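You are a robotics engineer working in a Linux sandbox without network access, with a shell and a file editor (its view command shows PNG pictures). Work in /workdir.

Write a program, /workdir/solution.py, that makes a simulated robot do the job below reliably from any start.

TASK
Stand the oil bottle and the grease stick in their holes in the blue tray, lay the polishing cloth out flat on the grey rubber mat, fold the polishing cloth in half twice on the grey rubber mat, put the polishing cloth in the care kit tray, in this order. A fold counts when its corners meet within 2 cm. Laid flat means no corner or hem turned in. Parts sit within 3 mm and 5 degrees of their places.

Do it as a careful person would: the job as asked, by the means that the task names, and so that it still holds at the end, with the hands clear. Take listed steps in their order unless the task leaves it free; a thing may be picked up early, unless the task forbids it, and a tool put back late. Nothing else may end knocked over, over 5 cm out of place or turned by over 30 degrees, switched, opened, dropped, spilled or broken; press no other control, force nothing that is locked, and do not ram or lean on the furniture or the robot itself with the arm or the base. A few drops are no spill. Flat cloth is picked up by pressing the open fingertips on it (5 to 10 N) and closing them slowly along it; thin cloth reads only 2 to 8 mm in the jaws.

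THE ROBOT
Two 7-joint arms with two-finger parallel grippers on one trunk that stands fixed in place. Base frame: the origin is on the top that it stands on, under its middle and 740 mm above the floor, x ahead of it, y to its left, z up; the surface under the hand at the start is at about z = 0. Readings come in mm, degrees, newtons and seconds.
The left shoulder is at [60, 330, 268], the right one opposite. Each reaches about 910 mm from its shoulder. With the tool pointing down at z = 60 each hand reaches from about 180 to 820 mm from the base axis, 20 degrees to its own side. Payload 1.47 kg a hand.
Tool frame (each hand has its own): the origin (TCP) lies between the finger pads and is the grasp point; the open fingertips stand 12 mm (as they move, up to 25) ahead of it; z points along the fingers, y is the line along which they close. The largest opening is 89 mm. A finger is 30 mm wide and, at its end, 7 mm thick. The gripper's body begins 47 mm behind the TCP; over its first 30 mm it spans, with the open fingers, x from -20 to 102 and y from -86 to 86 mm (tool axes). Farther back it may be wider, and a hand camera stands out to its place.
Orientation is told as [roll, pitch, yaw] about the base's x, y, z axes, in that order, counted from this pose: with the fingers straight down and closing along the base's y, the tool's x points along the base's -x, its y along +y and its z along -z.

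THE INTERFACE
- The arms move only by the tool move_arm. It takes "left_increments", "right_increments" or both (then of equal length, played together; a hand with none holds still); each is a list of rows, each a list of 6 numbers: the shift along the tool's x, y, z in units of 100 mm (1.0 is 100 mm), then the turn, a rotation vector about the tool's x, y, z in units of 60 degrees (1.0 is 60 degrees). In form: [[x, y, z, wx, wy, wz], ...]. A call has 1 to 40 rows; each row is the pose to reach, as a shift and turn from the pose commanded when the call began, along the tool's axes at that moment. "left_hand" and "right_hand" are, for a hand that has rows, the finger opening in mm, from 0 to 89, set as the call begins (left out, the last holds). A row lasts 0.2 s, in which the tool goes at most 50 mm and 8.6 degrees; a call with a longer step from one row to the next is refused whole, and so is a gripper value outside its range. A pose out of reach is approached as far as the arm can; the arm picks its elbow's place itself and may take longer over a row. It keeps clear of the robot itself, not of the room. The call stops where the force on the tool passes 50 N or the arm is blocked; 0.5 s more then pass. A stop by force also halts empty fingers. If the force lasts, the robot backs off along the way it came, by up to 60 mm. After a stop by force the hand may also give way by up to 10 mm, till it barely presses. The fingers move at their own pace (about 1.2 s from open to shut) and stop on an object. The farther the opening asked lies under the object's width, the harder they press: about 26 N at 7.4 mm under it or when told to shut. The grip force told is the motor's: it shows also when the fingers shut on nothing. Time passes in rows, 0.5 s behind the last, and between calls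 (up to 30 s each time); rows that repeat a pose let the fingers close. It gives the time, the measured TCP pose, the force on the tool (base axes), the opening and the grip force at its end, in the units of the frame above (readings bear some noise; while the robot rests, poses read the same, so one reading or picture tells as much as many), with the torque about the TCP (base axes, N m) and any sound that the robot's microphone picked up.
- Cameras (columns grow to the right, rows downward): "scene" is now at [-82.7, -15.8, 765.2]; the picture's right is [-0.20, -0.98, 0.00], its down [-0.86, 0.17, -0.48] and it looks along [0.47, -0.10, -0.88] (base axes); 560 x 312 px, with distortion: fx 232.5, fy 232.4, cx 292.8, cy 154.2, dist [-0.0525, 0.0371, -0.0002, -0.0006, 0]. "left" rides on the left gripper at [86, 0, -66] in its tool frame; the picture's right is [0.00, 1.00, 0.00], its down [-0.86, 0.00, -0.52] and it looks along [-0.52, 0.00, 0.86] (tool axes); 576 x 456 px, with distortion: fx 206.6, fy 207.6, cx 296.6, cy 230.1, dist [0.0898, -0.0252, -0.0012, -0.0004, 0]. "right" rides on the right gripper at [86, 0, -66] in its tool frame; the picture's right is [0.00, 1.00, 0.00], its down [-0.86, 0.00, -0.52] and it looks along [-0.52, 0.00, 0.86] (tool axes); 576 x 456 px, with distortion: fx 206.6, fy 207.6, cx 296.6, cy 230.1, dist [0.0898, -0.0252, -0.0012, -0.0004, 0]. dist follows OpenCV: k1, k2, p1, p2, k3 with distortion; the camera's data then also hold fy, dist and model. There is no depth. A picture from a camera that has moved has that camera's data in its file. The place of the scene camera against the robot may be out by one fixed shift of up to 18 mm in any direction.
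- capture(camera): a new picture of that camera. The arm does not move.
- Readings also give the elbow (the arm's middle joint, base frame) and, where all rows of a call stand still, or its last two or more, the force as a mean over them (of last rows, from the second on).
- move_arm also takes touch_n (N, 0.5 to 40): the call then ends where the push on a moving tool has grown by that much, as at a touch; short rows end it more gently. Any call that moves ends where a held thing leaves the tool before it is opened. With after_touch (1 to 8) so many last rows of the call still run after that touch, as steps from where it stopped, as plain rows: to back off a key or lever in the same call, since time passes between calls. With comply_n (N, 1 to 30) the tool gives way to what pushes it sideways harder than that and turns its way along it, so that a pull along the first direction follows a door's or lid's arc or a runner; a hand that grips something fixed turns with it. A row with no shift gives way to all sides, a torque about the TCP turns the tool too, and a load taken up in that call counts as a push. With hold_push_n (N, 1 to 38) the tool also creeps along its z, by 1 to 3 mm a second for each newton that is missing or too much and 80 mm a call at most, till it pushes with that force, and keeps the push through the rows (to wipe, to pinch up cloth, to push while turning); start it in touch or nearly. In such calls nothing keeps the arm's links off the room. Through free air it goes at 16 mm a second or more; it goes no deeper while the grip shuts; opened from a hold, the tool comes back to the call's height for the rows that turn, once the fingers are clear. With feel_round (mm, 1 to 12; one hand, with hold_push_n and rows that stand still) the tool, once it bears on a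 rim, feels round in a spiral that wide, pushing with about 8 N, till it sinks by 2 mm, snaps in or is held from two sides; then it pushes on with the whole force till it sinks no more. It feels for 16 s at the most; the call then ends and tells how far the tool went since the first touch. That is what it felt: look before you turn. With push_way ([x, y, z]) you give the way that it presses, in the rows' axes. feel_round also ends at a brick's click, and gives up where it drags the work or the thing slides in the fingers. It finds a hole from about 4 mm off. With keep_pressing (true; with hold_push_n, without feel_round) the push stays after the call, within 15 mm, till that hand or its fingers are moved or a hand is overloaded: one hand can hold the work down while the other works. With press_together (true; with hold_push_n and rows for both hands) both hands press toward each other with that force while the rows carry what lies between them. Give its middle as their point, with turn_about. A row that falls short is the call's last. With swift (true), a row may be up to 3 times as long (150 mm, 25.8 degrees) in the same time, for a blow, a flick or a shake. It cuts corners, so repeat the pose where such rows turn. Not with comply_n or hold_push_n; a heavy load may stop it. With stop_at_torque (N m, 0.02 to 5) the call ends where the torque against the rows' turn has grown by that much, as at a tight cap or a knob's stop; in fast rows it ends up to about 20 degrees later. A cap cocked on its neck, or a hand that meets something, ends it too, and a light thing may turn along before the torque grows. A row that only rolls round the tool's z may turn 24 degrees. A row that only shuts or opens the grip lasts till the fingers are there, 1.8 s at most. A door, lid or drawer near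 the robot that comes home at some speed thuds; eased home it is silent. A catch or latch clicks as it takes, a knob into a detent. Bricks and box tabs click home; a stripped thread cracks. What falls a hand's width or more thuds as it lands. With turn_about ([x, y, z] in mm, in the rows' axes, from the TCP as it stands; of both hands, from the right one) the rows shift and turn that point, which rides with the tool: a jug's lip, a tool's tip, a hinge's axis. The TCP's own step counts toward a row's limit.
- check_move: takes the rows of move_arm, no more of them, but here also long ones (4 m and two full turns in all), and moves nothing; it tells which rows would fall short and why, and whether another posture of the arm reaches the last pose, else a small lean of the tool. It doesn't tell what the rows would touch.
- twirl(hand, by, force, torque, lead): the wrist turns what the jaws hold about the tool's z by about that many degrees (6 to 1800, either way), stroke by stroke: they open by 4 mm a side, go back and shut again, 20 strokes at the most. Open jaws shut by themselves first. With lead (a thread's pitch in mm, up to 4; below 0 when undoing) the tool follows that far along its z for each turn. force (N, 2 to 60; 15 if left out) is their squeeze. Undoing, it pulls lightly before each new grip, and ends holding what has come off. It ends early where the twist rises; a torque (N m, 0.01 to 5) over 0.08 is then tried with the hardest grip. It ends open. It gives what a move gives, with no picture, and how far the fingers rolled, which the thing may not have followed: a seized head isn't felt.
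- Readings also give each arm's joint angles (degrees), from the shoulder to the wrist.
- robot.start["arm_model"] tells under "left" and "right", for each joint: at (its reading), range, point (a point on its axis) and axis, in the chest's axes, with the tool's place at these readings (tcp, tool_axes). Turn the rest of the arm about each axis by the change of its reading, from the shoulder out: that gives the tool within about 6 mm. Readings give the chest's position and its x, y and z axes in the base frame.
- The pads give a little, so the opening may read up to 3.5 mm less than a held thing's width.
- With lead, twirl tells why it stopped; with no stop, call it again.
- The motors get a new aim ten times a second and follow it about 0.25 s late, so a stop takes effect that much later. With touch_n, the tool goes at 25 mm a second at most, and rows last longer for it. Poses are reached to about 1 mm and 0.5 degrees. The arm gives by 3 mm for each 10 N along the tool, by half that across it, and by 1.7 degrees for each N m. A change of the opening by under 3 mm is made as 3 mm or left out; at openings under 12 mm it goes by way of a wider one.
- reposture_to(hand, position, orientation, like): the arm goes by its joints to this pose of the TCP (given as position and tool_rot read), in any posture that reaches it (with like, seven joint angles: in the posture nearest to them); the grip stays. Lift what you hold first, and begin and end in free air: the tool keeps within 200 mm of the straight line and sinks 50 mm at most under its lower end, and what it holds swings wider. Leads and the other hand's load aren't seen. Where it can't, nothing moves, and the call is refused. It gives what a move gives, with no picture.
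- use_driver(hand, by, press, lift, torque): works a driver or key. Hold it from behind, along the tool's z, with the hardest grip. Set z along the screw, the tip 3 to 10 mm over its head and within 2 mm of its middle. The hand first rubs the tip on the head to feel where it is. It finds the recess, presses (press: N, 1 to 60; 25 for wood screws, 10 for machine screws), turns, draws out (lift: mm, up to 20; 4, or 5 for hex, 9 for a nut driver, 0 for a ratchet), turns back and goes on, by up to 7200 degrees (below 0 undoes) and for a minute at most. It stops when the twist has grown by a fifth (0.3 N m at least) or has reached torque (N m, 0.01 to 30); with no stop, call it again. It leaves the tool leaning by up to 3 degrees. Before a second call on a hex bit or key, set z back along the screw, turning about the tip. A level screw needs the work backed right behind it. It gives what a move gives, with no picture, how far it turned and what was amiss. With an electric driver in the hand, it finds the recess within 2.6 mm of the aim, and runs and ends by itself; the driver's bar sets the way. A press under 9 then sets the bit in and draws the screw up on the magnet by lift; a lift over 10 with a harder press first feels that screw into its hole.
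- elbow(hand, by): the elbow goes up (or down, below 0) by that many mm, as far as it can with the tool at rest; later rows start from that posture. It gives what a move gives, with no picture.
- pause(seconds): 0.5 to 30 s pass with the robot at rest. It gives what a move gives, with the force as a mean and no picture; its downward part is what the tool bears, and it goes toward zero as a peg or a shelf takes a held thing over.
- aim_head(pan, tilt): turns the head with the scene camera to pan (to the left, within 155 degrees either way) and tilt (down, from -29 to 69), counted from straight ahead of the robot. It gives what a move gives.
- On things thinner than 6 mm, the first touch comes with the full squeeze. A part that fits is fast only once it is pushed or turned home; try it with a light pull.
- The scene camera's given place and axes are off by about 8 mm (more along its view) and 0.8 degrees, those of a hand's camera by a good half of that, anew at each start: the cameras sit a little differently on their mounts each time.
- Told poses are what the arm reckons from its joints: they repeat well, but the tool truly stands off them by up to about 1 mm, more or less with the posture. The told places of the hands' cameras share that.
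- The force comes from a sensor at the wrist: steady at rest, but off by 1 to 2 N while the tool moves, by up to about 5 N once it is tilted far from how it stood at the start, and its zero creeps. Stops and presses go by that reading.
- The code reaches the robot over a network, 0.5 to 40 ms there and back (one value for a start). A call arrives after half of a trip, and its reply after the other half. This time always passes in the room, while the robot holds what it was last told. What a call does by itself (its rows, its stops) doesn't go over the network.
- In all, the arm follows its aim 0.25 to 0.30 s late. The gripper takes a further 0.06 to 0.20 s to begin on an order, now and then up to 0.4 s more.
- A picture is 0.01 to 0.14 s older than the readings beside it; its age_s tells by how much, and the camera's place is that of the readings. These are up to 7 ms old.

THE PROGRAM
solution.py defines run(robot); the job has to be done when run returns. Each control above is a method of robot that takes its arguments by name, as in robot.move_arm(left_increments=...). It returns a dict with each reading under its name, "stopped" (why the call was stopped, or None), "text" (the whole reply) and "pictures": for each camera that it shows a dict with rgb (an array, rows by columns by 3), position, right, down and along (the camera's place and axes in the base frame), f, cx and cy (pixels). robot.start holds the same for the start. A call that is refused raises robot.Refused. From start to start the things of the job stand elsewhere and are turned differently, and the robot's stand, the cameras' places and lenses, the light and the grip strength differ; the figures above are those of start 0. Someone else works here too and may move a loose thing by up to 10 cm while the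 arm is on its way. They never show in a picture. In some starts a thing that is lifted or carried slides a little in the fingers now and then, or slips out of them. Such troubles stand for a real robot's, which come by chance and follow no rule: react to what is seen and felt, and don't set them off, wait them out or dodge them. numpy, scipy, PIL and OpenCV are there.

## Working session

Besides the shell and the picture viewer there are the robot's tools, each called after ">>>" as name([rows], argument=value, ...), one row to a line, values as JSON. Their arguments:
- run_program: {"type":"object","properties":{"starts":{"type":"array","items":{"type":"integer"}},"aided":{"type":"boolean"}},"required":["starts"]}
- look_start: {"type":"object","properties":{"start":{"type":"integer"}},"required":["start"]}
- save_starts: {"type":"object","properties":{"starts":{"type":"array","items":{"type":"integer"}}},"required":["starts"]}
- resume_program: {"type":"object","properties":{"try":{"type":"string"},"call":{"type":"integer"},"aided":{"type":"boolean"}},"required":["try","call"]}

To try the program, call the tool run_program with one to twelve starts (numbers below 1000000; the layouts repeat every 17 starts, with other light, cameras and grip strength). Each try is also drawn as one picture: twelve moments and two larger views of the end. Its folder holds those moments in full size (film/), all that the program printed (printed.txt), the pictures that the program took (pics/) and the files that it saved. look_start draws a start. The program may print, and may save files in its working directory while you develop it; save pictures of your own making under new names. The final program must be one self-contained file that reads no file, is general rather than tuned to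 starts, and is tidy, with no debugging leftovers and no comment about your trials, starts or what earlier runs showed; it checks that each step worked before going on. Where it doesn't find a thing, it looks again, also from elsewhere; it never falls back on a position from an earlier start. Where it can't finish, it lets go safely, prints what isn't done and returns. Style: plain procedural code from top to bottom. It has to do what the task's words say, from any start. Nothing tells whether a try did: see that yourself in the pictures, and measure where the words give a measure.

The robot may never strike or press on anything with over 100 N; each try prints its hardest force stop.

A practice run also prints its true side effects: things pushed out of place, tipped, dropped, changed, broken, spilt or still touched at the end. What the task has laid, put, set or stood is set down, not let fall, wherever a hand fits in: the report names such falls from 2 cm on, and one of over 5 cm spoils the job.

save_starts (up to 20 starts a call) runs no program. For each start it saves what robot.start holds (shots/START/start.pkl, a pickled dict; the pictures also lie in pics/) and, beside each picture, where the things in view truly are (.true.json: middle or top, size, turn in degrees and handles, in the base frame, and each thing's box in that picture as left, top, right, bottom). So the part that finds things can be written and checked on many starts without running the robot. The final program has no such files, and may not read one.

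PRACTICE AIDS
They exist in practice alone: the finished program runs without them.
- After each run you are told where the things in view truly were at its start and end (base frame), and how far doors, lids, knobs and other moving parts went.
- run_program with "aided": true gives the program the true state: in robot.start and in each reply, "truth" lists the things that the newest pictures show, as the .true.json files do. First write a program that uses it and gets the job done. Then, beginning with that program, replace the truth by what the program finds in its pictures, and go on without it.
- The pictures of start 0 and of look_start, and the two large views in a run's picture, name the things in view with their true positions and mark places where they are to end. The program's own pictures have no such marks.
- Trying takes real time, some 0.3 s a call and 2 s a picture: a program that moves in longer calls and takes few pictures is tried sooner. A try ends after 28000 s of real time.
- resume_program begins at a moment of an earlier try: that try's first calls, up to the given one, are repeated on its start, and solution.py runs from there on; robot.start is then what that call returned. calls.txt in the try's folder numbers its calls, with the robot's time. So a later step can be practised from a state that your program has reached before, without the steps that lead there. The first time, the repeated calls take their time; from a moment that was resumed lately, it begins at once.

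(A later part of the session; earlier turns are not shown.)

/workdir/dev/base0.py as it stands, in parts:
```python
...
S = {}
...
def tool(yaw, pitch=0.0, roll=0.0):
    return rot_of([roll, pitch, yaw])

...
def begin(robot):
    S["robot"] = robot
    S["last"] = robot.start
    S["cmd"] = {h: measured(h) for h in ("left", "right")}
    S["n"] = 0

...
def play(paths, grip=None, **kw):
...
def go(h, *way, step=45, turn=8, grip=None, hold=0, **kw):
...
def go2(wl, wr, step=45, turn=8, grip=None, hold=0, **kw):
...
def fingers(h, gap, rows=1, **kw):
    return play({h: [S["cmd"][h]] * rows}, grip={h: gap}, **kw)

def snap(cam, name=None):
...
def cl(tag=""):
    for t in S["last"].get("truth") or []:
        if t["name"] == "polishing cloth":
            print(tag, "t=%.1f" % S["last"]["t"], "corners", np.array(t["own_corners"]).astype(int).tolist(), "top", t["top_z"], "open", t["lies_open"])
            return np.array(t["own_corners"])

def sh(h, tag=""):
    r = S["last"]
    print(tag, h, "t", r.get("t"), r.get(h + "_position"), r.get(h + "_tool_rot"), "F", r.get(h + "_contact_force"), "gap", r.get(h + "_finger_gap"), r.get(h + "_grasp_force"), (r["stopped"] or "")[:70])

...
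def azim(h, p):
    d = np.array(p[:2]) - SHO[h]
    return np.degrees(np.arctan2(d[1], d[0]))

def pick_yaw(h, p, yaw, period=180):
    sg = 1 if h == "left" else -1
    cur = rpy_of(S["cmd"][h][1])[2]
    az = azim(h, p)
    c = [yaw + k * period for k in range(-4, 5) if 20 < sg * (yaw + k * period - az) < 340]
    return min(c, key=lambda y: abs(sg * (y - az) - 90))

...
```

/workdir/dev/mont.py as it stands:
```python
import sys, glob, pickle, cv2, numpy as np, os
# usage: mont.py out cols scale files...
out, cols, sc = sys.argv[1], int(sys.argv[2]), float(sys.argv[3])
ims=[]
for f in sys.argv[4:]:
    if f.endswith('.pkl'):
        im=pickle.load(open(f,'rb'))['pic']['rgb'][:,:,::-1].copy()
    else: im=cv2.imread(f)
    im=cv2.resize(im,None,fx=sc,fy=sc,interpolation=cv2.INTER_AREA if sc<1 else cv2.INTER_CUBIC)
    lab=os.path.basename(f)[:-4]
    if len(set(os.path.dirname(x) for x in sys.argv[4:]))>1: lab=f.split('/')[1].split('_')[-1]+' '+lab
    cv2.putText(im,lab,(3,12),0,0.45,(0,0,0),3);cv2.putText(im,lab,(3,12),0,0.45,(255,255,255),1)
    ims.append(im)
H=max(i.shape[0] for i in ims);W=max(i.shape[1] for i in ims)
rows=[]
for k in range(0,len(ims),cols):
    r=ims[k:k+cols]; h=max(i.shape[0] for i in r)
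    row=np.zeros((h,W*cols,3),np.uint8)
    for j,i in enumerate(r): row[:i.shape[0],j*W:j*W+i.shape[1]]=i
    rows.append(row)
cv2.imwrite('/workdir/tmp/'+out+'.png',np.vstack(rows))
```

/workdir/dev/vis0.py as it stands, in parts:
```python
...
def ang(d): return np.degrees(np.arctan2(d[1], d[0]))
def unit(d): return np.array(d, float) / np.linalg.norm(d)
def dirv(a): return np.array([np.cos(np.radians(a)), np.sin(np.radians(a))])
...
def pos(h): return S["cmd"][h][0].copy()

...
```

View /workdir/tmp/a.png

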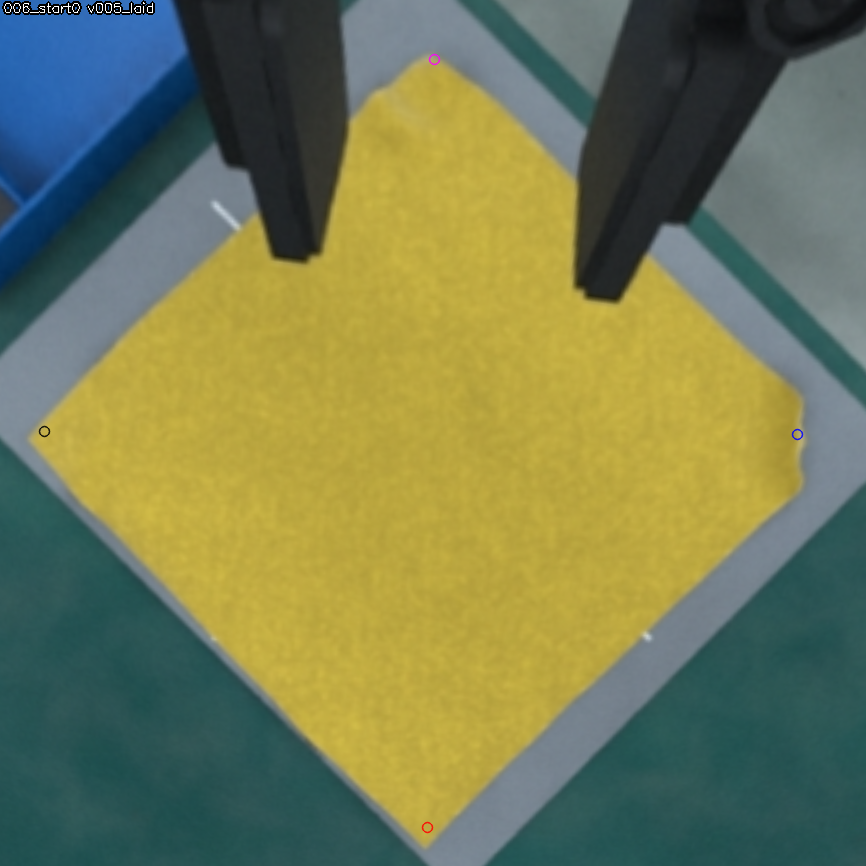

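```bash
cd /workdir/dev; cat >> vis0.py <<'EOF'

def pinch2(pl, yl, pr, yr, gap=40, push=7, z0=3):
    go2([(np.r_[pl, 90], tool(yl))], [(np.r_[pr, 90], tool(yr))], grip={"left": gap, "right": gap})
    go2([np.r_[pl, z0 + 34]], [np.r_[pr, z0 + 34]])
    go2([np.r_[pl, z0 + 15]], [np.r_[pr, z0 + 15]], step=5, touch_n=3); sh("left", "touch"); sh("right", "touch")
    play({h: [S["cmd"][h]] * 2 for h in ("left", "right")}, grip={"left": 0, "right": 0}, hold_push_n=push); sh("left", "closed"); sh("right", "closed")

def look_at(h, p, height=380, yaw=None, name=None):
    if yaw is None: yaw = azim(h, p) + (30 if h == "left" else -30)
    R = tool(yaw, 8)
    cam = np.array([p[0], p[1], height]) + 0.02 * height * np.r_[dirv(yaw), 0]
    go(h, (cam - R @ np.array([86, 0, -66.0]), R))
    return snap(h, name)

def st(c, o, v, u):
    return np.round(np.c_[(c[:, :2] - o) @ v, (c[:, :2] - o) @ u, c[:, 2]]).astype(int).tolist()
EOF
cat > e5.py <<'EOF'
def run(robot):
    begin(robot)
    T=time.time()
    c = cl("start")
    N, L = c[0][:2], c[3][:2]
    u = unit(L - N); v = np.array([u[1], -u[0]])
    def log(tag): print(tag, st(cl(), N, v, u))
    log("start")
    gap, ins, lat = 30, 8, 16
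    pl, pr = L + v * ins - u * lat, N + v * ins + u * lat
    yl, yr = ang(u), ang(u) - 180
    go2([(np.r_[pl, 200], tool(yl))], [(np.r_[pr - [0, 100], 250], tool(yr + 90))])
    pinch2(pl, yl, pr, yr, gap); log("pinched")
    snap("left", "pinched"); snap("right", "pinched")
    def at(s, z): return np.r_[pl + v * (s - ins), z + 28], np.r_[pr + v * (s - ins), z + 28]
    w = [at(160 - 152 * np.cos(a), 125 * np.sin(a)) for a in np.radians([15, 35, 55, 75, 90])]
    go2([x[0] for x in w], [x[1] for x in w], step=30); log("top"); sh("left"); sh("right")
    snap("left", "top"); snap("scene", "top")
    w = [at(160 - 152 * np.cos(a), 125 * np.sin(a)) for a in np.radians([110, 130, 150])] + [at(300, 30), at(305, 12)]
    go2([x[0] for x in w], [x[1] for x in w], step=30); log("down"); sh("left"); sh("right")
    snap("left", "down")
    go2([pos("left")], [pos("right")], grip={"left": 45, "right": 45}, hold=4); log("open")
    snap("left", "open")
    go2([pos("left") + [0, 0, 60], pos("left") + [-100, 200, 250]], [pos("right") + [0, 0, 60], pos("right") + [-100, -150, 250]]); log("up")
    look_at("left", [540, -50], 300, name="laid"); log("laid")
    print("real", time.time()-T)
EOF
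cat base0.py vis0.py e5.py > ../solution.py
```

```text
(no output)
```

>>> resume_program(try="runs/006_start0", call=51, aided=true)

```text
start 0: the program ran to its end; ended at 103 s after 17 calls; force stops 0; side effects: none; picture: runs/007_start0/film.png
truly, at the start (base frame, mm): rail oil bottle middle [362.0, -334.0, 47.0], turned -113.0 degrees; grease stick middle [228.0, -424.0, 32.0], turned -62.0 degrees; polishing cloth middle [166.0, -133.0, 21.0], its own corners [[68.0, -195.0, 1.0], [131.0, -88.0, 1.0], [266.0, -163.0, 1.0], [211.0, -272.0, 1.0]], 29% lying open; grey rubber mat top [491.0, 4.0, 3.0], turned 45.0 degrees; care kit tray top [767.0, 223.0, 4.0], turned 45.0 degrees
truly, at the end (base frame, mm): rail oil bottle middle [362.0, -334.0, 47.0], turned -113.0 degrees; grease stick middle [228.0, -424.0, 32.0], turned -62.0 degrees; polishing cloth middle [480.0, 5.0, 4.0], its own corners [[243.0, 7.0, 4.0], [479.0, -216.0, 4.0], [706.0, 6.0, 4.0], [481.0, 239.0, 4.0]], 99% lying open; grey rubber mat top [491.0, 4.0, 3.0], turned 45.0 degrees; care kit tray top [767.0, 223.0, 4.0], turned 45.0 degrees; care kit tray middle [746.0, 244.0, 15.0], turned 45.0 degrees
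start t=79.5 corners [[243, 8, 4], [479, -214, 4], [704, 4, 4], [481, 238, 4]] top 17.0 open 0.99
 t=79.5 corners [[243, 8, 4], [479, -214, 4], [704, 4, 4], [481, 238, 4]] top 17.0 open 0.99
start [[0, 0, 4], [324, 15, 4], [323, 329, 4], [0, 331, 4]]
touch left t 87.5 [474.3, 221.6, 29.9] [0.3, -0.1, 43.6] F [-0.4, 0.0, 0.8] gap 29.9 0.1 stopped in row 4 (right hand): the force on the tool changed by as muc
touch right t 87.5 [260.2, 12.8, 29.7] [0.1, 0.1, -135.8] F [-0.7, -0.3, 1.9] gap 30.2 0.1 stopped in row 4 (right hand): the force on the tool changed by as muc
closed left t 89.5 [474.5, 221.4, 29.2] [0.3, 0.0, 44.0] F [-2.0, 0.6, 5.7] gap 0.0 21.7 
closed right t 89.5 [260.2, 13.1, 29.3] [0.1, 0.0, -135.8] F [0.3, -0.4, 2.3] gap 0.0 20.6 
 t=89.5 corners [[244, 6, 4], [479, -214, 4], [704, 4, 4], [481, 239, 4]] top 17.0 open 0.99
pinched [[2, -1, 4], [324, 15, 4], [323, 329, 4], [-1, 332, 4]]
 t=92.9 corners [[243, 7, 4], [479, -214, 4], [704, 4, 4], [481, 239, 4]] top 17.0 open 0.99
top [[1, -1, 4], [324, 15, 4], [323, 329, 4], [-1, 332, 4]]
 left t 92.9 [580.3, 111.9, 150.6] [0.3, -0.1, 43.9] F [0.5, -0.1, 0.0] gap 0.0 21.2 
 right t 92.9 [365.9, -95.6, 150.9] [0.1, 0.1, -135.8] F [0.2, -0.2, 0.4] gap 0.0 21.4 
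 t=95.4 corners [[243, 7, 4], [479, -215, 4], [704, 4, 4], [481, 239, 4]] top 15.0 open 0.99
down [[1, -1, 4], [324, 15, 4], [323, 329, 4], [-1, 332, 4]]
 left t 95.4 [681.3, 6.8, 39.3] [0.2, -0.2, 43.9] F [0.0, -0.1, 0.3] gap 0.0 21.0 
 right t 95.4 [465.9, -200.6, 36.9] [0.0, 0.0, -135.9] F [0.2, -0.1, 0.1] gap 0.0 20.9 
 t=97.8 corners [[243, 7, 4], [479, -215, 4], [705, 8, 4], [481, 239, 4]] top 16.0 open 0.99
open [[1, -1, 4], [324, 15, 4], [321, 332, 4], [-1, 332, 4]]
 t=100.3 corners [[243, 7, 4], [479, -216, 4], [706, 6, 4], [481, 239, 4]] top 16.0 open 0.99
up [[1, -1, 4], [325, 14, 4], [323, 332, 4], [-1, 332, 4]]
 t=102.5 corners [[243, 7, 4], [479, -216, 4], [706, 6, 4], [481, 239, 4]] top 16.0 open 0.99
laid [[1, -1, 4], [325, 14, 4], [323, 332, 4], [-1, 332, 4]]
real 49.71050524711609
```

```bash
cd /workdir; R=$(ls -d runs/* | tail -1); echo $R; python3 dev/mont.py a 4 0.8 $(for r in $R; do ls $r/v*.pkl ; done)
```

```text
runs/007_start0
```

View /workdir/tmp/a.png

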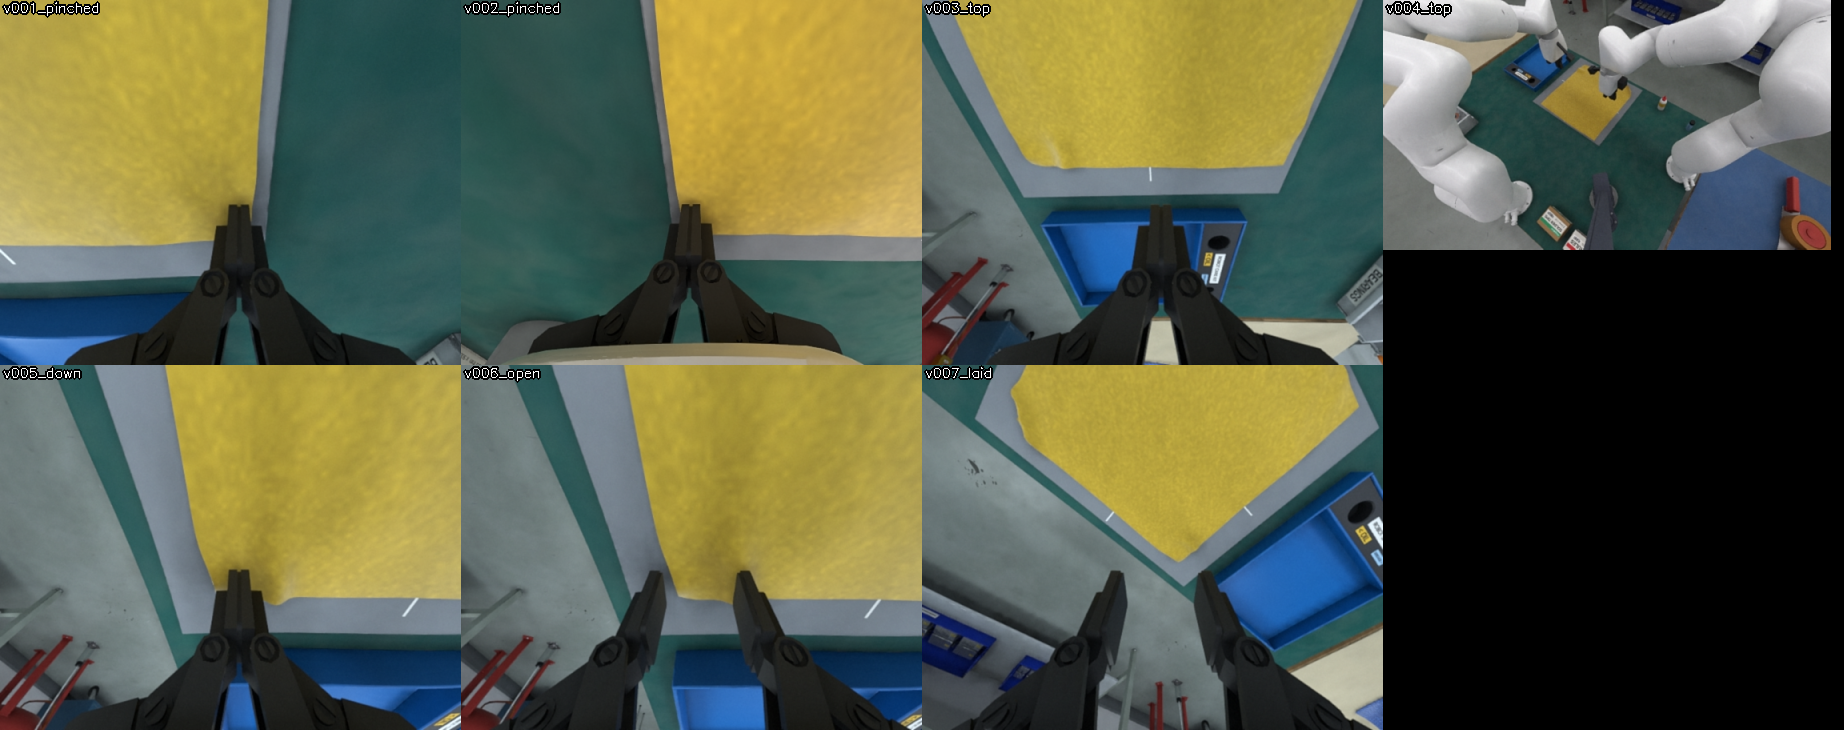

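```bash
cd /workdir/dev; cat >> base0.py <<'EOF'

def tc():
    for t in S["last"].get("truth") or []:
        if t["name"] == "polishing cloth":
            S["top"] = t["top_z"]; S["open"] = t["lies_open"]
            return np.array(t["own_corners"])
EOF
cat > e6.py <<'EOF'
def run(robot):
    begin(robot)
    T=time.time()
    trials = [
     ("left", "edge", 30, 8, 16, 7, 12), ("right", "edge", 40, 10, 16, 7, 12),
     ("left", "edge", 40, 20, 16, 7, 12), ("right", "edge", 50, 15, 10, 7, 20),
     ("left", "diag", 40, 15, 0, 7, 20), ("right", "diag", 30, 15, 0, 7, 12),
     ("left", "diag", 50, 15, 0, 7, 12), ("right", "diag", 40, 25, 0, 7, 20),
     ("left", "cross", 40, 28, 0, 7, 12), ("right", "cross", 40, 20, 0, 7, 20),
     ("left", "edge", 40, 10, 5, 10, 20), ("right", "edge", 40, 15, 28, 10, 20),
    ]
    go("right", ([280, -200, 200], tool(-100)))
    for h, kind, gap, ins, lat, push, rel in trials:
        c = tc()
        k = 3 if h == "left" else 0
        u = unit(c[3][:2] - c[0][:2]); v = np.array([u[1], -u[0]])
        w = -u if h == "left" else u
        o = c[k][:2].copy()
        if kind == "edge": p = o + v * ins + w * lat; yaw = ang(u)
        elif kind == "diag": p = o + unit(v + w) * ins; yaw = ang(v + w) + 90
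        else: p = o + unit(v + w) * ins; yaw = ang(v + w)
        yaw = pick_yaw(h, p, yaw)
        def rel_c():
            c = tc()[k]; return [int(round(x)) for x in ((c[:2] - o) @ v, (c[:2] - o) @ w, c[2])]
        go(h, (np.r_[p, 90], tool(yaw)), np.r_[p, 37], grip=gap)
        go(h, np.r_[p, 15], step=5, touch_n=3)
        t0 = S["last"]["t"]
        r = play({h: [S["cmd"][h]] * 2}, hold_push_n=push); f0 = r[h + "_contact_force"]; z0 = r[h + "_position"][2]; t1 = r["t"]
        r = fingers(h, 0, rows=2, hold_push_n=push); f1 = r[h + "_contact_force"]; t2 = r["t"]
        g = r[h + "_finger_gap"]; a = rel_c()
        out = "%s %s gap %d ins %d lat %d push %d rel %d | z %.1f F %.1f %.1f dt %.1f %.1f gap %.1f closed %s" % (h, kind, gap, ins, lat, push, rel, z0, f0[2], f1[2], t1 - t0, t2 - t1, g, a)
        if g > 1:
            go(h, np.r_[p, 28 + 45], step=25); b = rel_c()
            go(h, np.r_[p, 28 + rel], step=25)
            fingers(h, 45, rows=3); d = rel_c()
            out += " lifted %s opened %s" % (b, d)
        else:
            go(h, np.r_[p, 40])
        go(h, np.r_[p, 100], np.r_[p + ([0, 80] if h == "left" else [0, -120]), 160])
        print(out, "end", rel_c(), "top", S["top"])
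    print("real", time.time()-T)
EOF
cat base0.py vis0.py e6.py > ../solution.py
```

```text
(no output)
```

>>> resume_program(try="runs/006_start0", call=51, aided=true)

```text
start 0: the program ran to its end; ended at 231 s after 89 calls; force stops 0; side effects: none; picture: runs/008_start0/film.png
truly, at the start (base frame, mm): rail oil bottle middle [362.0, -334.0, 47.0], turned -113.0 degrees; grease stick middle [228.0, -424.0, 32.0], turned -62.0 degrees; polishing cloth middle [166.0, -133.0, 21.0], its own corners [[68.0, -195.0, 1.0], [131.0, -88.0, 1.0], [266.0, -163.0, 1.0], [211.0, -272.0, 1.0]], 29% lying open; grey rubber mat top [491.0, 4.0, 3.0], turned 45.0 degrees; care kit tray top [767.0, 223.0, 4.0], turned 45.0 degrees
truly, at the end (base frame, mm): rail oil bottle middle [362.0, -334.0, 47.0], turned -113.0 degrees; grease stick middle [228.0, -424.0, 32.0], turned -62.0 degrees; polishing cloth middle [428.0, 50.0, 6.0], its own corners [[200.0, 49.0, 4.0], [423.0, -167.0, 4.0], [662.0, 54.0, 4.0], [423.0, 260.0, 1.0]], 91% lying open; grey rubber mat top [491.0, 4.0, 3.0], turned 45.0 degrees; care kit tray top [767.0, 223.0, 4.0], turned 45.0 degrees; care kit tray middle [746.0, 244.0, 15.0], turned 45.0 degrees; ball bearing middle [469.0, 623.0, 11.0], turned 52.0 degrees; spare bearing bin middle [445.0, 644.0, 35.0], turned 47.0 degrees; ball bearing middle [423.0, 665.0, 11.0], turned 46.0 degrees; ball bearing middle [506.0, 668.0, 11.0], turned 43.0 degrees; ball bearing middle [462.0, 705.0, 11.0], turned 42.0 degrees; parts box middle [-51.0, 180.0, 23.0], turned 43.0 degrees; parts box middle [-140.0, 96.0, 23.0], turned 45.0 degrees
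left edge gap 30 ins 8 lat 16 push 7 rel 12 | z 28.8 F 6.3 7.6 dt 1.0 1.8 gap 0.0 closed [-1, 1, 4] end [-2, -1, 4] top 17.0
right edge gap 40 ins 10 lat 16 push 7 rel 12 | z 28.5 F 7.4 6.8 dt 1.0 1.8 gap 0.0 closed [3, 0, 3] end [-1, 0, 4] top 15.0
left edge gap 40 ins 20 lat 16 push 7 rel 12 | z 28.4 F 5.1 9.5 dt 1.0 5.7 gap 2.9 closed [25, 0, 4] lifted [16, 1, 42] opened [0, 0, 4] end [0, 0, 4] top 20.0
right edge gap 50 ins 15 lat 10 push 7 rel 20 | z 26.8 F 7.6 6.9 dt 1.0 1.9 gap 2.5 closed [17, 2, 4] lifted [12, -2, 45] opened [-10, -2, 1] end [-10, -2, 1] top 16.0
left diag gap 40 ins 15 lat 0 push 7 rel 20 | z 28.1 F 5.8 7.3 dt 0.9 1.8 gap 2.5 closed [4, 8, 3] lifted [1, 13, 35] opened [-11, -6, 1] end [-11, -6, 1] top 15.0
right diag gap 30 ins 15 lat 0 push 7 rel 12 | z 29.4 F 6.9 7.0 dt 1.0 1.6 gap 0.0 closed [-6, -1, 1] end [-10, -4, 1] top 14.0
left diag gap 50 ins 15 lat 0 push 7 rel 12 | z 26.3 F 6.4 7.2 dt 1.0 2.0 gap 2.5 closed [3, 3, 1] lifted [2, 8, 33] opened [2, 6, 1] end [2, 6, 1] top 17.0
right diag gap 40 ins 25 lat 0 push 7 rel 20 | z 28.3 F 6.0 6.5 dt 1.0 5.7 gap 3.6 closed [17, 13, 0] lifted [22, 10, 38] opened [7, -13, 1] end [7, -13, 1] top 19.0
left cross gap 40 ins 28 lat 0 push 7 rel 12 | z 28.3 F 4.8 5.9 dt 1.0 2.6 gap 0.0 closed [-3, -13, 1] end [-11, -5, 1] top 14.0
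right cross gap 40 ins 20 lat 0 push 7 rel 20 | z 28.4 F 8.1 7.1 dt 1.0 2.2 gap 2.5 closed [-1, -4, 2] lifted [-1, -3, 45] opened [-1, -9, 13] end [-1, -9, 13] top 28.0
left edge gap 40 ins 10 lat 5 push 10 rel 20 | z 27.4 F 7.7 9.9 dt 0.9 5.8 gap 3.2 closed [13, 6, 1] lifted [6, 9, 42] opened [-5, 4, 1] end [-5, 4, 1] top 28.0
right edge gap 40 ins 15 lat 28 push 10 rel 20 | z 28.2 F 11.0 10.8 dt 0.9 1.8 gap 4.7 closed [0, 3, 10] lifted [4, 9, 50] opened [-20, 7, 4] end [-20, 7, 4] top 23.0
real 367.7061812877655
```

```bash
cd /workdir/dev
python3 - <<'EOF'
s=open('vis0.py').read()
s=s.replace('''    play({h: [S["cmd"][h]] * 2 for h in ("left", "right")}, grip={"left": 0''','''    play({h: [S["cmd"][h]] * 2 for h in ("left", "right")}, hold_push_n=push)
    play({h: [S["cmd"][h]] * 2 for h in ("left", "right")}, grip={"left": 0''')
s=s.replace("def st(c, o, v, u):","def st(c, o, v, u):\n    c = tc()")
open('vis0.py','w').write(s)
s=open('e5.py').read()
s=s.replace("30, 8, 16","46, 19, 14").replace("st(cl(), N, v, u))","st(None, N, v, u), S['top'], S['open'])")
s=s.replace("160 - 152 *","165 - 146 *").replace("[at(300, 30), at(305, 12)]","[at(300, 35), at(308, 16)]")
open('e5.py','w').write(s)
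EOF
cat base0.py vis0.py e5.py > ../solution.py
```

```text
(no output)
```

>>> resume_program(try="runs/006_start0", call=51, aided=true)

```text
start 0: the program ran to its end; ended at 109 s after 18 calls; force stops 0; side effects: none; picture: runs/009_start0/film.png
truly, at the start (base frame, mm): rail oil bottle middle [362.0, -334.0, 47.0], turned -113.0 degrees; grease stick middle [228.0, -424.0, 32.0], turned -62.0 degrees; polishing cloth middle [166.0, -133.0, 21.0], its own corners [[68.0, -195.0, 1.0], [131.0, -88.0, 1.0], [266.0, -163.0, 1.0], [211.0, -272.0, 1.0]], 29% lying open; grey rubber mat top [491.0, 4.0, 3.0], turned 45.0 degrees; care kit tray top [767.0, 223.0, 4.0], turned 45.0 degrees
truly, at the end (base frame, mm): rail oil bottle middle [362.0, -334.0, 47.0], turned -113.0 degrees; grease stick middle [228.0, -424.0, 32.0], turned -62.0 degrees; polishing cloth middle [542.0, -60.0, 6.0], its own corners [[453.0, -210.0, 10.0], [471.0, -219.0, 5.0], [705.0, 8.0, 4.0], [692.0, 23.0, 11.0]], 47% lying open; grey rubber mat top [491.0, 4.0, 3.0], turned 45.0 degrees; care kit tray top [767.0, 223.0, 4.0], turned 45.0 degrees; care kit tray middle [746.0, 244.0, 15.0], turned 45.0 degrees
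start t=79.5 corners [[243, 8, 4], [479, -214, 4], [704, 4, 4], [481, 238, 4]] top 17.0 open 0.99
start [[0, 0, 4], [324, 15, 4], [323, 329, 4], [0, 331, 4]] 17.0 0.99
touch left t 87.6 [483.2, 214.8, 28.4] [0.1, 0.0, 43.8] F [0.9, 0.4, 0.7] gap 46.1 0.2 stopped in row 4 (right hand): the force on the tool changed by as muc
touch right t 87.6 [266.7, 3.7, 28.2] [0.3, 0.2, -136.1] F [-0.6, -0.1, 1.8] gap 46.4 0.0 stopped in row 4 (right hand): the force on the tool changed by as muc
closed left t 94.3 [486.9, 212.6, 29.4] [-0.4, -0.2, 43.9] F [3.8, -3.0, 6.8] gap 3.2 3.8 
closed right t 94.3 [269.8, 3.1, 29.7] [0.1, 0.2, -136.2] F [3.0, -3.1, 6.9] gap 2.9 6.9 
pinched [[22, 1, 4], [322, 9, 4], [327, 328, 4], [23, 330, 6]] 21.0 0.96
top [[161, -1, 123], [320, 8, 4], [321, 329, 4], [162, 329, 122]] 140.0 0.57
 left t 97.8 [583.0, 111.2, 145.2] [0.4, 0.1, 44.0] F [0.1, 0.3, -0.1] gap 3.2 3.4 
 right t 97.8 [365.0, -99.0, 148.7] [-0.1, 0.0, -135.9] F [0.3, 0.2, 0.1] gap 2.9 6.4 
down [[305, 2, 17], [322, 6, 4], [320, 332, 4], [308, 330, 22]] 37.0 0.46
 left t 100.0 [686.0, 6.7, 45.4] [0.4, 0.0, 44.0] F [0.2, -0.3, 0.4] gap 3.2 3.2 
 right t 100.0 [466.4, -200.4, 41.9] [0.1, 0.4, -135.8] F [0.0, 1.1, 5.2] gap 2.9 6.9 
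open [[303, 0, 10], [322, 6, 5], [321, 332, 4], [301, 333, 11]] 24.0 0.47
up [[303, 0, 10], [322, 6, 5], [321, 332, 4], [301, 333, 11]] 24.0 0.47
laid [[303, 0, 10], [322, 6, 5], [321, 332, 4], [301, 333, 11]] 24.0 0.47
real 75.13848876953125
```

```bash
cd /workdir; R=$(ls -d runs/* | tail -1); echo $R; python3 dev/mont.py a 4 0.8 $(for r in $R; do ls $r/v*.pkl ; done)
```

```text
runs/009_start0
```

View /workdir/tmp/a.png

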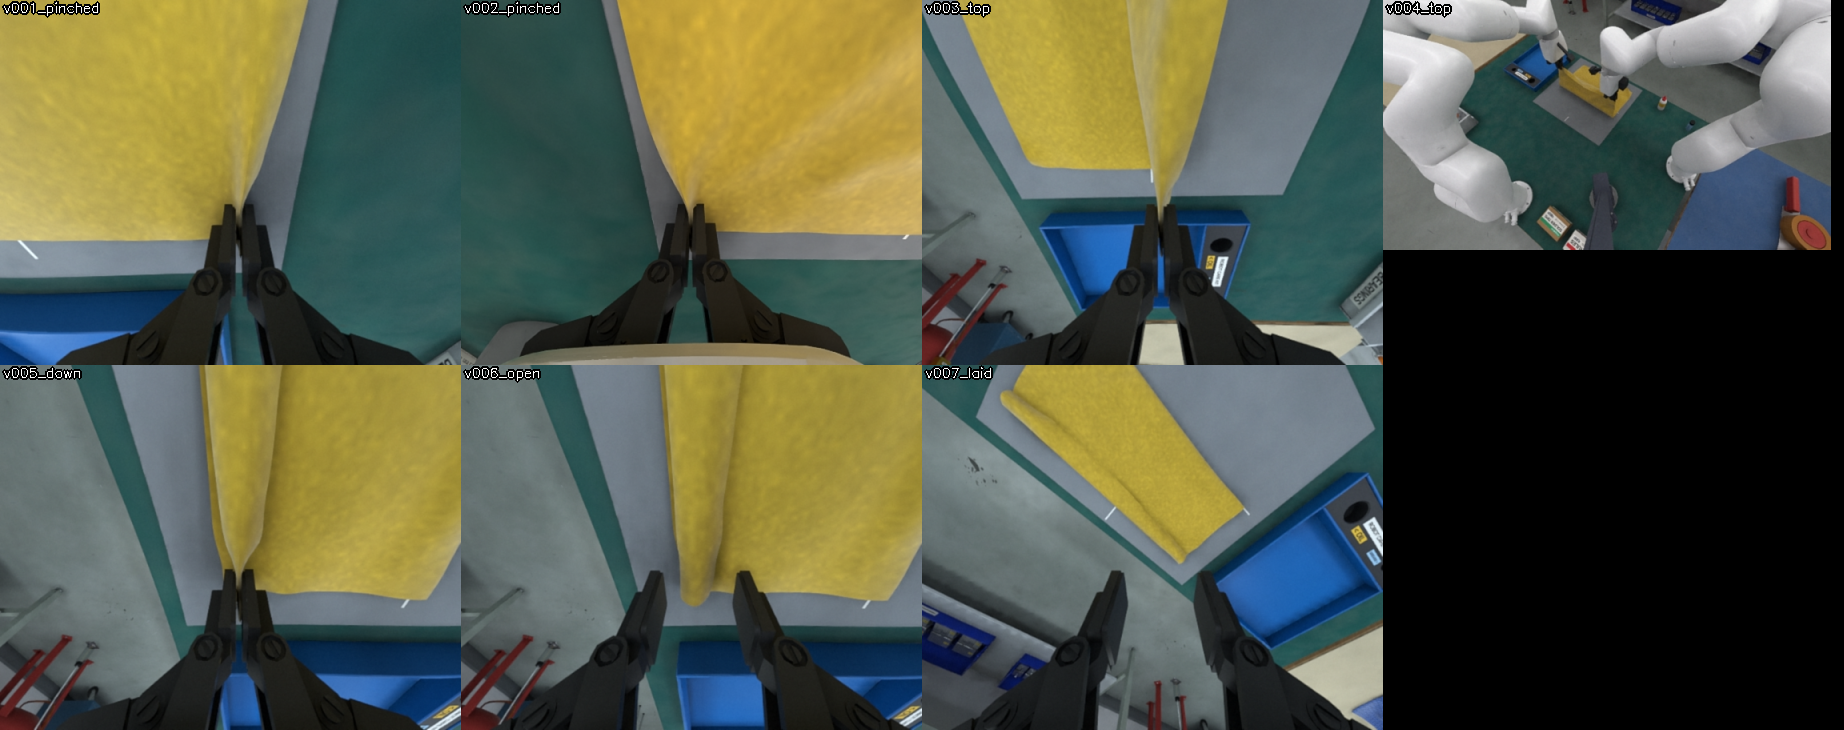

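```bash
cd /workdir/dev; cat > e5.py <<'EOF'
def run(robot):
    begin(robot)
    T=time.time()
    c = cl("start")
    N, L = c[0][:2], c[3][:2]
    u = unit(L - N); v = np.array([u[1], -u[0]])
    def log(tag): print(tag, st(None, N, v, u), S['top'], S['open'])
    gap, ins, lat = 46, 18, 14
    pl, pr = L + v * ins - u * lat, N + v * ins + u * lat
    yl, yr = ang(u), ang(u) - 180
    go2([(np.r_[pl, 200], tool(yl))], [(np.r_[pr - [0, 100], 250], tool(yr + 90))])
    pinch2(pl, yl, pr, yr, gap); log("pinched")
    def at(s, z): return np.r_[pl + v * (s - ins), z + 28], np.r_[pr + v * (s - ins), z + 28]
    w = [at(165 - 140 * np.cos(a), 120 * np.sin(a)) for a in np.radians([15, 35, 55, 75, 90])] + [at(215, 105), at(255, 75), at(280, 40)]
    go2([x[0] for x in w], [x[1] for x in w], step=30, hold=1); log("down"); sh("left"); sh("right")
    snap("left", "down")
    go2([pos("left")], [pos("right")], grip={"left": 70, "right": 70}, hold=4); log("open")
    snap("left", "open")
    go2([pos("left") + [0, 0, 60], pos("left") + [-100, 200, 250]], [pos("right") + [0, 0, 60], pos("right") + [-100, -150, 250]]); log("up")
    look_at("left", [540, -50], 300, name="laid"); log("laid")
    print("real", time.time()-T)
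EOF
cat base0.py vis0.py e5.py > ../solution.py
```

```text
(no output)
```

>>> resume_program(try="runs/006_start0", call=51, aided=true)

```text
start 0: the program ran to its end; ended at 105 s after 13 calls; force stops 0; side effects: none; picture: runs/010_start0/film.png
truly, at the start (base frame, mm): rail oil bottle middle [362.0, -334.0, 47.0], turned -113.0 degrees; grease stick middle [228.0, -424.0, 32.0], turned -62.0 degrees; polishing cloth middle [166.0, -133.0, 21.0], its own corners [[68.0, -195.0, 1.0], [131.0, -88.0, 1.0], [266.0, -163.0, 1.0], [211.0, -272.0, 1.0]], 29% lying open; grey rubber mat top [491.0, 4.0, 3.0], turned 45.0 degrees; care kit tray top [767.0, 223.0, 4.0], turned 45.0 degrees
truly, at the end (base frame, mm): rail oil bottle middle [362.0, -334.0, 47.0], turned -113.0 degrees; grease stick middle [228.0, -424.0, 32.0], turned -62.0 degrees; polishing cloth middle [531.0, -49.0, 5.0], its own corners [[425.0, -185.0, 8.0], [471.0, -216.0, 4.0], [703.0, 5.0, 4.0], [672.0, 43.0, 10.0]], 51% lying open; grey rubber mat top [491.0, 4.0, 3.0], turned 45.0 degrees; care kit tray top [767.0, 223.0, 4.0], turned 45.0 degrees; care kit tray middle [746.0, 244.0, 15.0], turned 45.0 degrees
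start t=79.5 corners [[243, 8, 4], [479, -214, 4], [704, 4, 4], [481, 238, 4]] top 17.0 open 0.99
touch left t 87.3 [482.9, 215.3, 28.3] [0.1, 0.0, 43.9] F [-0.1, 0.0, 1.5] gap 46.1 0.0 stopped in row 4 (right hand): the force on the tool changed by as muc
touch right t 87.3 [265.9, 5.8, 28.3] [0.1, 0.1, -135.9] F [-0.5, -0.4, 1.4] gap 46.4 0.2 stopped in row 4 (right hand): the force on the tool changed by as muc
closed left t 94.0 [486.0, 212.9, 29.4] [-0.3, -0.1, 43.9] F [2.4, -3.4, 7.2] gap 3.6 3.1 
closed right t 94.0 [269.2, 5.2, 29.6] [0.4, 0.1, -136.2] F [3.0, -3.4, 6.6] gap 2.9 8.0 
pinched [[20, 1, 4], [320, 9, 4], [326, 329, 4], [21, 330, 5]] 21.0 0.96
down [[277, -2, 37], [320, 8, 4], [322, 329, 4], [276, 329, 37]] 53.0 0.5
 left t 98.0 [661.8, 29.3, 60.8] [0.2, 0.0, 44.0] F [0.3, 0.1, 0.0] gap 2.5 25.3 
 right t 98.0 [445.6, -182.8, 62.6] [0.0, 0.0, -136.0] F [0.1, -0.1, 0.2] gap 2.9 7.9 
open [[265, -3, 8], [320, 8, 4], [322, 329, 4], [273, 333, 10]] 21.0 0.51
up [[265, -3, 8], [320, 8, 4], [322, 329, 4], [273, 333, 10]] 21.0 0.51
laid [[265, -3, 8], [320, 8, 4], [322, 329, 4], [273, 333, 10]] 21.0 0.51
real 62.5463502407074
```

```bash
cd /workdir; R=$(ls -d runs/* | tail -1); echo $R; python3 dev/mont.py a 3 0.8 $(for r in $R; do ls $r/v*.pkl ; done); tail -12 $R/calls.txt
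```

```text
runs/010_start0
53 85.0 s move_arm
54 86.0 s move_arm
55 87.3 s move_arm
56 88.3 s move_arm
57 94.0 s move_arm
58 98.0 s move_arm
59 98.0 s capture
60 100.6 s move_arm
61 100.7 s capture
62 103.2 s move_arm
63 105.4 s move_arm
64 105.4 s capture
```

View /workdir/tmp/a.png

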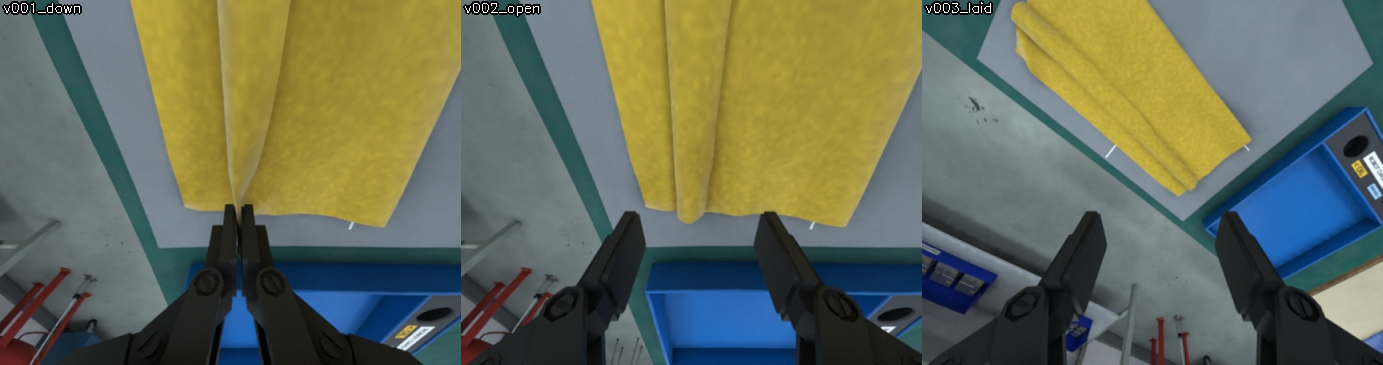

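```bash
cd /workdir/dev; cat > e5.py <<'EOF'
def run(robot):
    begin(robot)
    T=time.time()
    c = cl("start")
    N, L = c[0][:2], c[3][:2]
    u = unit(L - N); v = np.array([u[1], -u[0]])
    def log(tag): print(tag, st(None, N, v, u), S['top'], S['open'])
    gap, ins = 44, 18
    pl, pr = L + unit(v - u) * ins, N + unit(v + u) * ins
    yl, yr = ang(v - u) + 180 + 90 - 90, ang(v + u) - 90
    yl = pick_yaw("left", pl, ang(v - u) + 90); yr = pick_yaw("right", pr, ang(v + u) + 90)
    if yl < 90: yl += 180
    print(yl, yr)
    go2([(np.r_[pl, 200], tool(yl - 90))], [(np.r_[pr - [0, 100], 250], tool(yr + 45))])
    pinch2(pl, yl, pr, yr, gap); log("pinched")
    def at(s, z, k=0): return (np.r_[L + v * s - u * 17, z + 28], tool(yl)), (np.r_[N + v * s + u * 17, z + 28], tool(yr - 90 * k))
    w = [at(165 - 145 * np.cos(a), 120 * np.sin(a), a / 2) for a in np.radians([15, 35, 55, 75, 90])] + [at(215, 105, 1), at(260, 70, 1), at(295, 25, 1)]
    go2([x[0] for x in w], [x[1] for x in w], step=30, hold=1); log("down"); sh("left"); sh("right")
    snap("left", "down"); snap("right", "down")
    go2([pos("left")], [pos("right")], grip={"left": 60, "right": 60}, hold=4); log("open")
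    snap("left", "open"); snap("right", "open")
    go2([pos("left") + [0, 0, 60], (pos("left") + [-100, 200, 250], tool(90))], [pos("right") + [0, 0, 60], pos("right") + [-100, -150, 250]]); log("up")
    look_at("left", [540, -50], 300, name="laid"); log("laid")
    print("real", time.time()-T)
EOF
cat base0.py vis0.py e5.py > ../solution.py
```

```text
(no output)
```

>>> resume_program(try="runs/006_start0", call=51, aided=true)

```text
start 0: the program ran to its end; ended at 105 s after 15 calls; force stops 0; side effects: none; picture: runs/011_start0/film.png
truly, at the start (base frame, mm): rail oil bottle middle [362.0, -334.0, 47.0], turned -113.0 degrees; grease stick middle [228.0, -424.0, 32.0], turned -62.0 degrees; polishing cloth middle [166.0, -133.0, 21.0], its own corners [[68.0, -195.0, 1.0], [131.0, -88.0, 1.0], [266.0, -163.0, 1.0], [211.0, -272.0, 1.0]], 29% lying open; grey rubber mat top [491.0, 4.0, 3.0], turned 45.0 degrees; care kit tray top [767.0, 223.0, 4.0], turned 45.0 degrees
truly, at the end (base frame, mm): rail oil bottle middle [362.0, -334.0, 47.0], turned -113.0 degrees; grease stick middle [228.0, -424.0, 32.0], turned -62.0 degrees; polishing cloth middle [535.0, -61.0, 6.0], its own corners [[436.0, -185.0, 27.0], [474.0, -217.0, 4.0], [705.0, 2.0, 4.0], [677.0, 10.0, 10.0]], 47% lying open; grey rubber mat top [491.0, 4.0, 3.0], turned 45.0 degrees; care kit tray top [767.0, 223.0, 4.0], turned 45.0 degrees; care kit tray middle [746.0, 244.0, 15.0], turned 45.0 degrees
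start t=79.5 corners [[243, 8, 4], [479, -214, 4], [704, 4, 4], [481, 238, 4]] top 17.0 open 0.99
179.0206803456605 -90.97931965433949
touch left t 88.3 [480.0, 220.1, 29.0] [-0.1, -0.3, 179.0] F [0.3, 0.3, 0.3] gap 43.9 0.0 stopped in row 4 (right hand): the force on the tool changed by as muc
touch right t 88.3 [262.0, 8.5, 28.7] [0.0, -0.1, -90.8] F [-0.6, -0.2, 1.6] gap 43.2 0.0 stopped in row 4 (right hand): the force on the tool changed by as muc
closed left t 90.8 [481.2, 216.4, 29.5] [0.6, 0.0, 178.7] F [0.3, 0.3, 1.0] gap 2.2 23.3 stopped in row 1 (left hand): the held thing left the tool; the comman
closed right t 90.8 [266.1, 9.5, 30.2] [0.9, 0.4, -91.1] F [0.8, -0.1, 1.3] gap 2.5 5.6 stopped in row 1 (left hand): the held thing left the tool; the comman
pinched [[15, 18, 4], [322, 10, 4], [325, 328, 4], [16, 316, 5]] 16.0 0.98
down [[296, 17, 27], [322, 10, 4], [325, 328, 4], [295, 313, 27]] 38.0 0.46
 left t 95.8 [673.1, 13.5, 52.5] [0.0, 0.1, 179.1] F [-0.4, -0.8, -0.3] gap 2.2 25.8 
 right t 95.8 [459.3, -192.8, 52.3] [0.2, -0.1, 178.9] F [1.0, 0.6, 0.1] gap 2.5 5.2 
open [[273, 5, 27], [322, 10, 4], [325, 328, 4], [300, 313, 10]] 30.0 0.47
up [[273, 5, 27], [322, 10, 4], [325, 328, 4], [300, 313, 10]] 30.0 0.47
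laid [[273, 5, 27], [322, 10, 4], [325, 328, 4], [300, 313, 10]] 30.0 0.47
real 70.59725570678711
```

```bash
cd /workdir; R=$(ls -d runs/* | tail -1); echo $R; python3 dev/mont.py a 3 0.8 $(for r in $R; do ls $r/v*.pkl ; done)
```

```text
runs/011_start0
```

View /workdir/tmp/a.png

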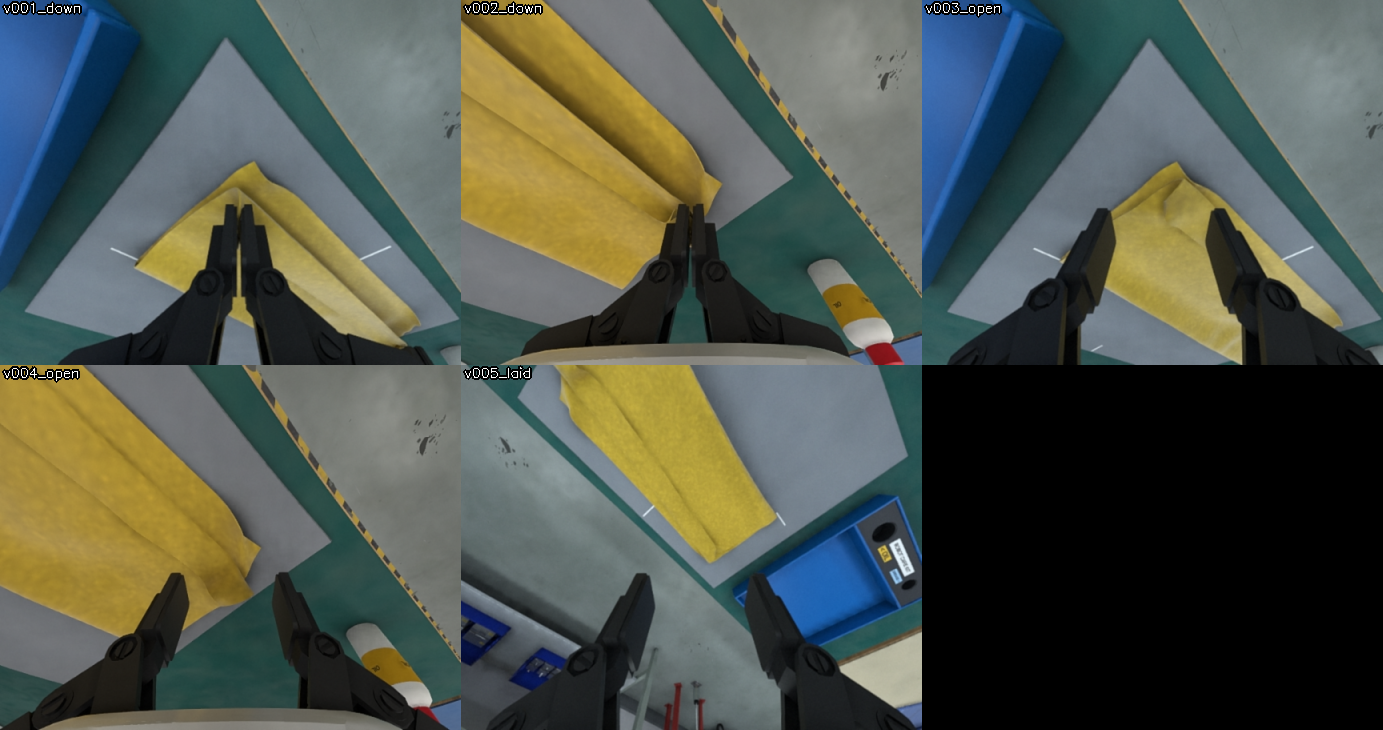

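```bash
cd /workdir/dev
cat > e5.py <<'EOF'
def run(robot):
    begin(robot)
    T=time.time()
    c = cl("start")
    N, L = c[0][:2], c[3][:2]
    u = unit(L - N); v = np.array([u[1], -u[0]])
    def log(tag): print(tag, st(None, N, v, u), S['top'], S['open'])
    gap, ins, lat = 46, 18, 14
    pl, pr = L + v * ins - u * lat, N + v * ins + u * lat
    yl, yr = ang(u), ang(u) - 180
    go2([(np.r_[pl, 200], tool(yl))], [(np.r_[pr - [0, 100], 250], tool(yr + 90))])
    pinch2(pl, yl, pr, yr, gap); log("pinched")
    def at(s, z): return np.r_[pl + v * (s - ins), z + 28], np.r_[pr + v * (s - ins), z + 28]
    def path(*w, **kw):
        w = [at(*x) for x in w]
        go2([x[0] for x in w], [x[1] for x in w], **kw)
    path((80, 160), (120, 315), (40, 315), step=40, hold=2); log("hang"); sh("left"); sh("right")
    path((40, 295), (100, 262), (245, 130), step=30, hold=1); log("half")
    snap("left", "half"); snap("right", "half"); snap("scene", "half")
    c = tc(); se = ((c[1][:2] + c[2][:2]) / 2 - N) @ v
    path((se + 120, 110), (se + 60, 60), (se + 24, 16), step=30, hold=1); log("down"); sh("left"); sh("right")
    snap("left", "down")
    go2([pos("left")], [pos("right")], grip={"left": 60, "right": 60}, hold=4); log("open")
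    snap("left", "open")
    go2([pos("left") + [0, 0, 60], pos("left") + [-100, 200, 250]], [pos("right") + [0, 0, 60], pos("right") + [0, -150, 250]]); log("up")
    look_at("left", [480, 0], 330, name="laid"); log("laid")
    print("real", time.time()-T)
EOF
cat base0.py vis0.py e5.py > ../solution.py
```

```text
(no output)
```

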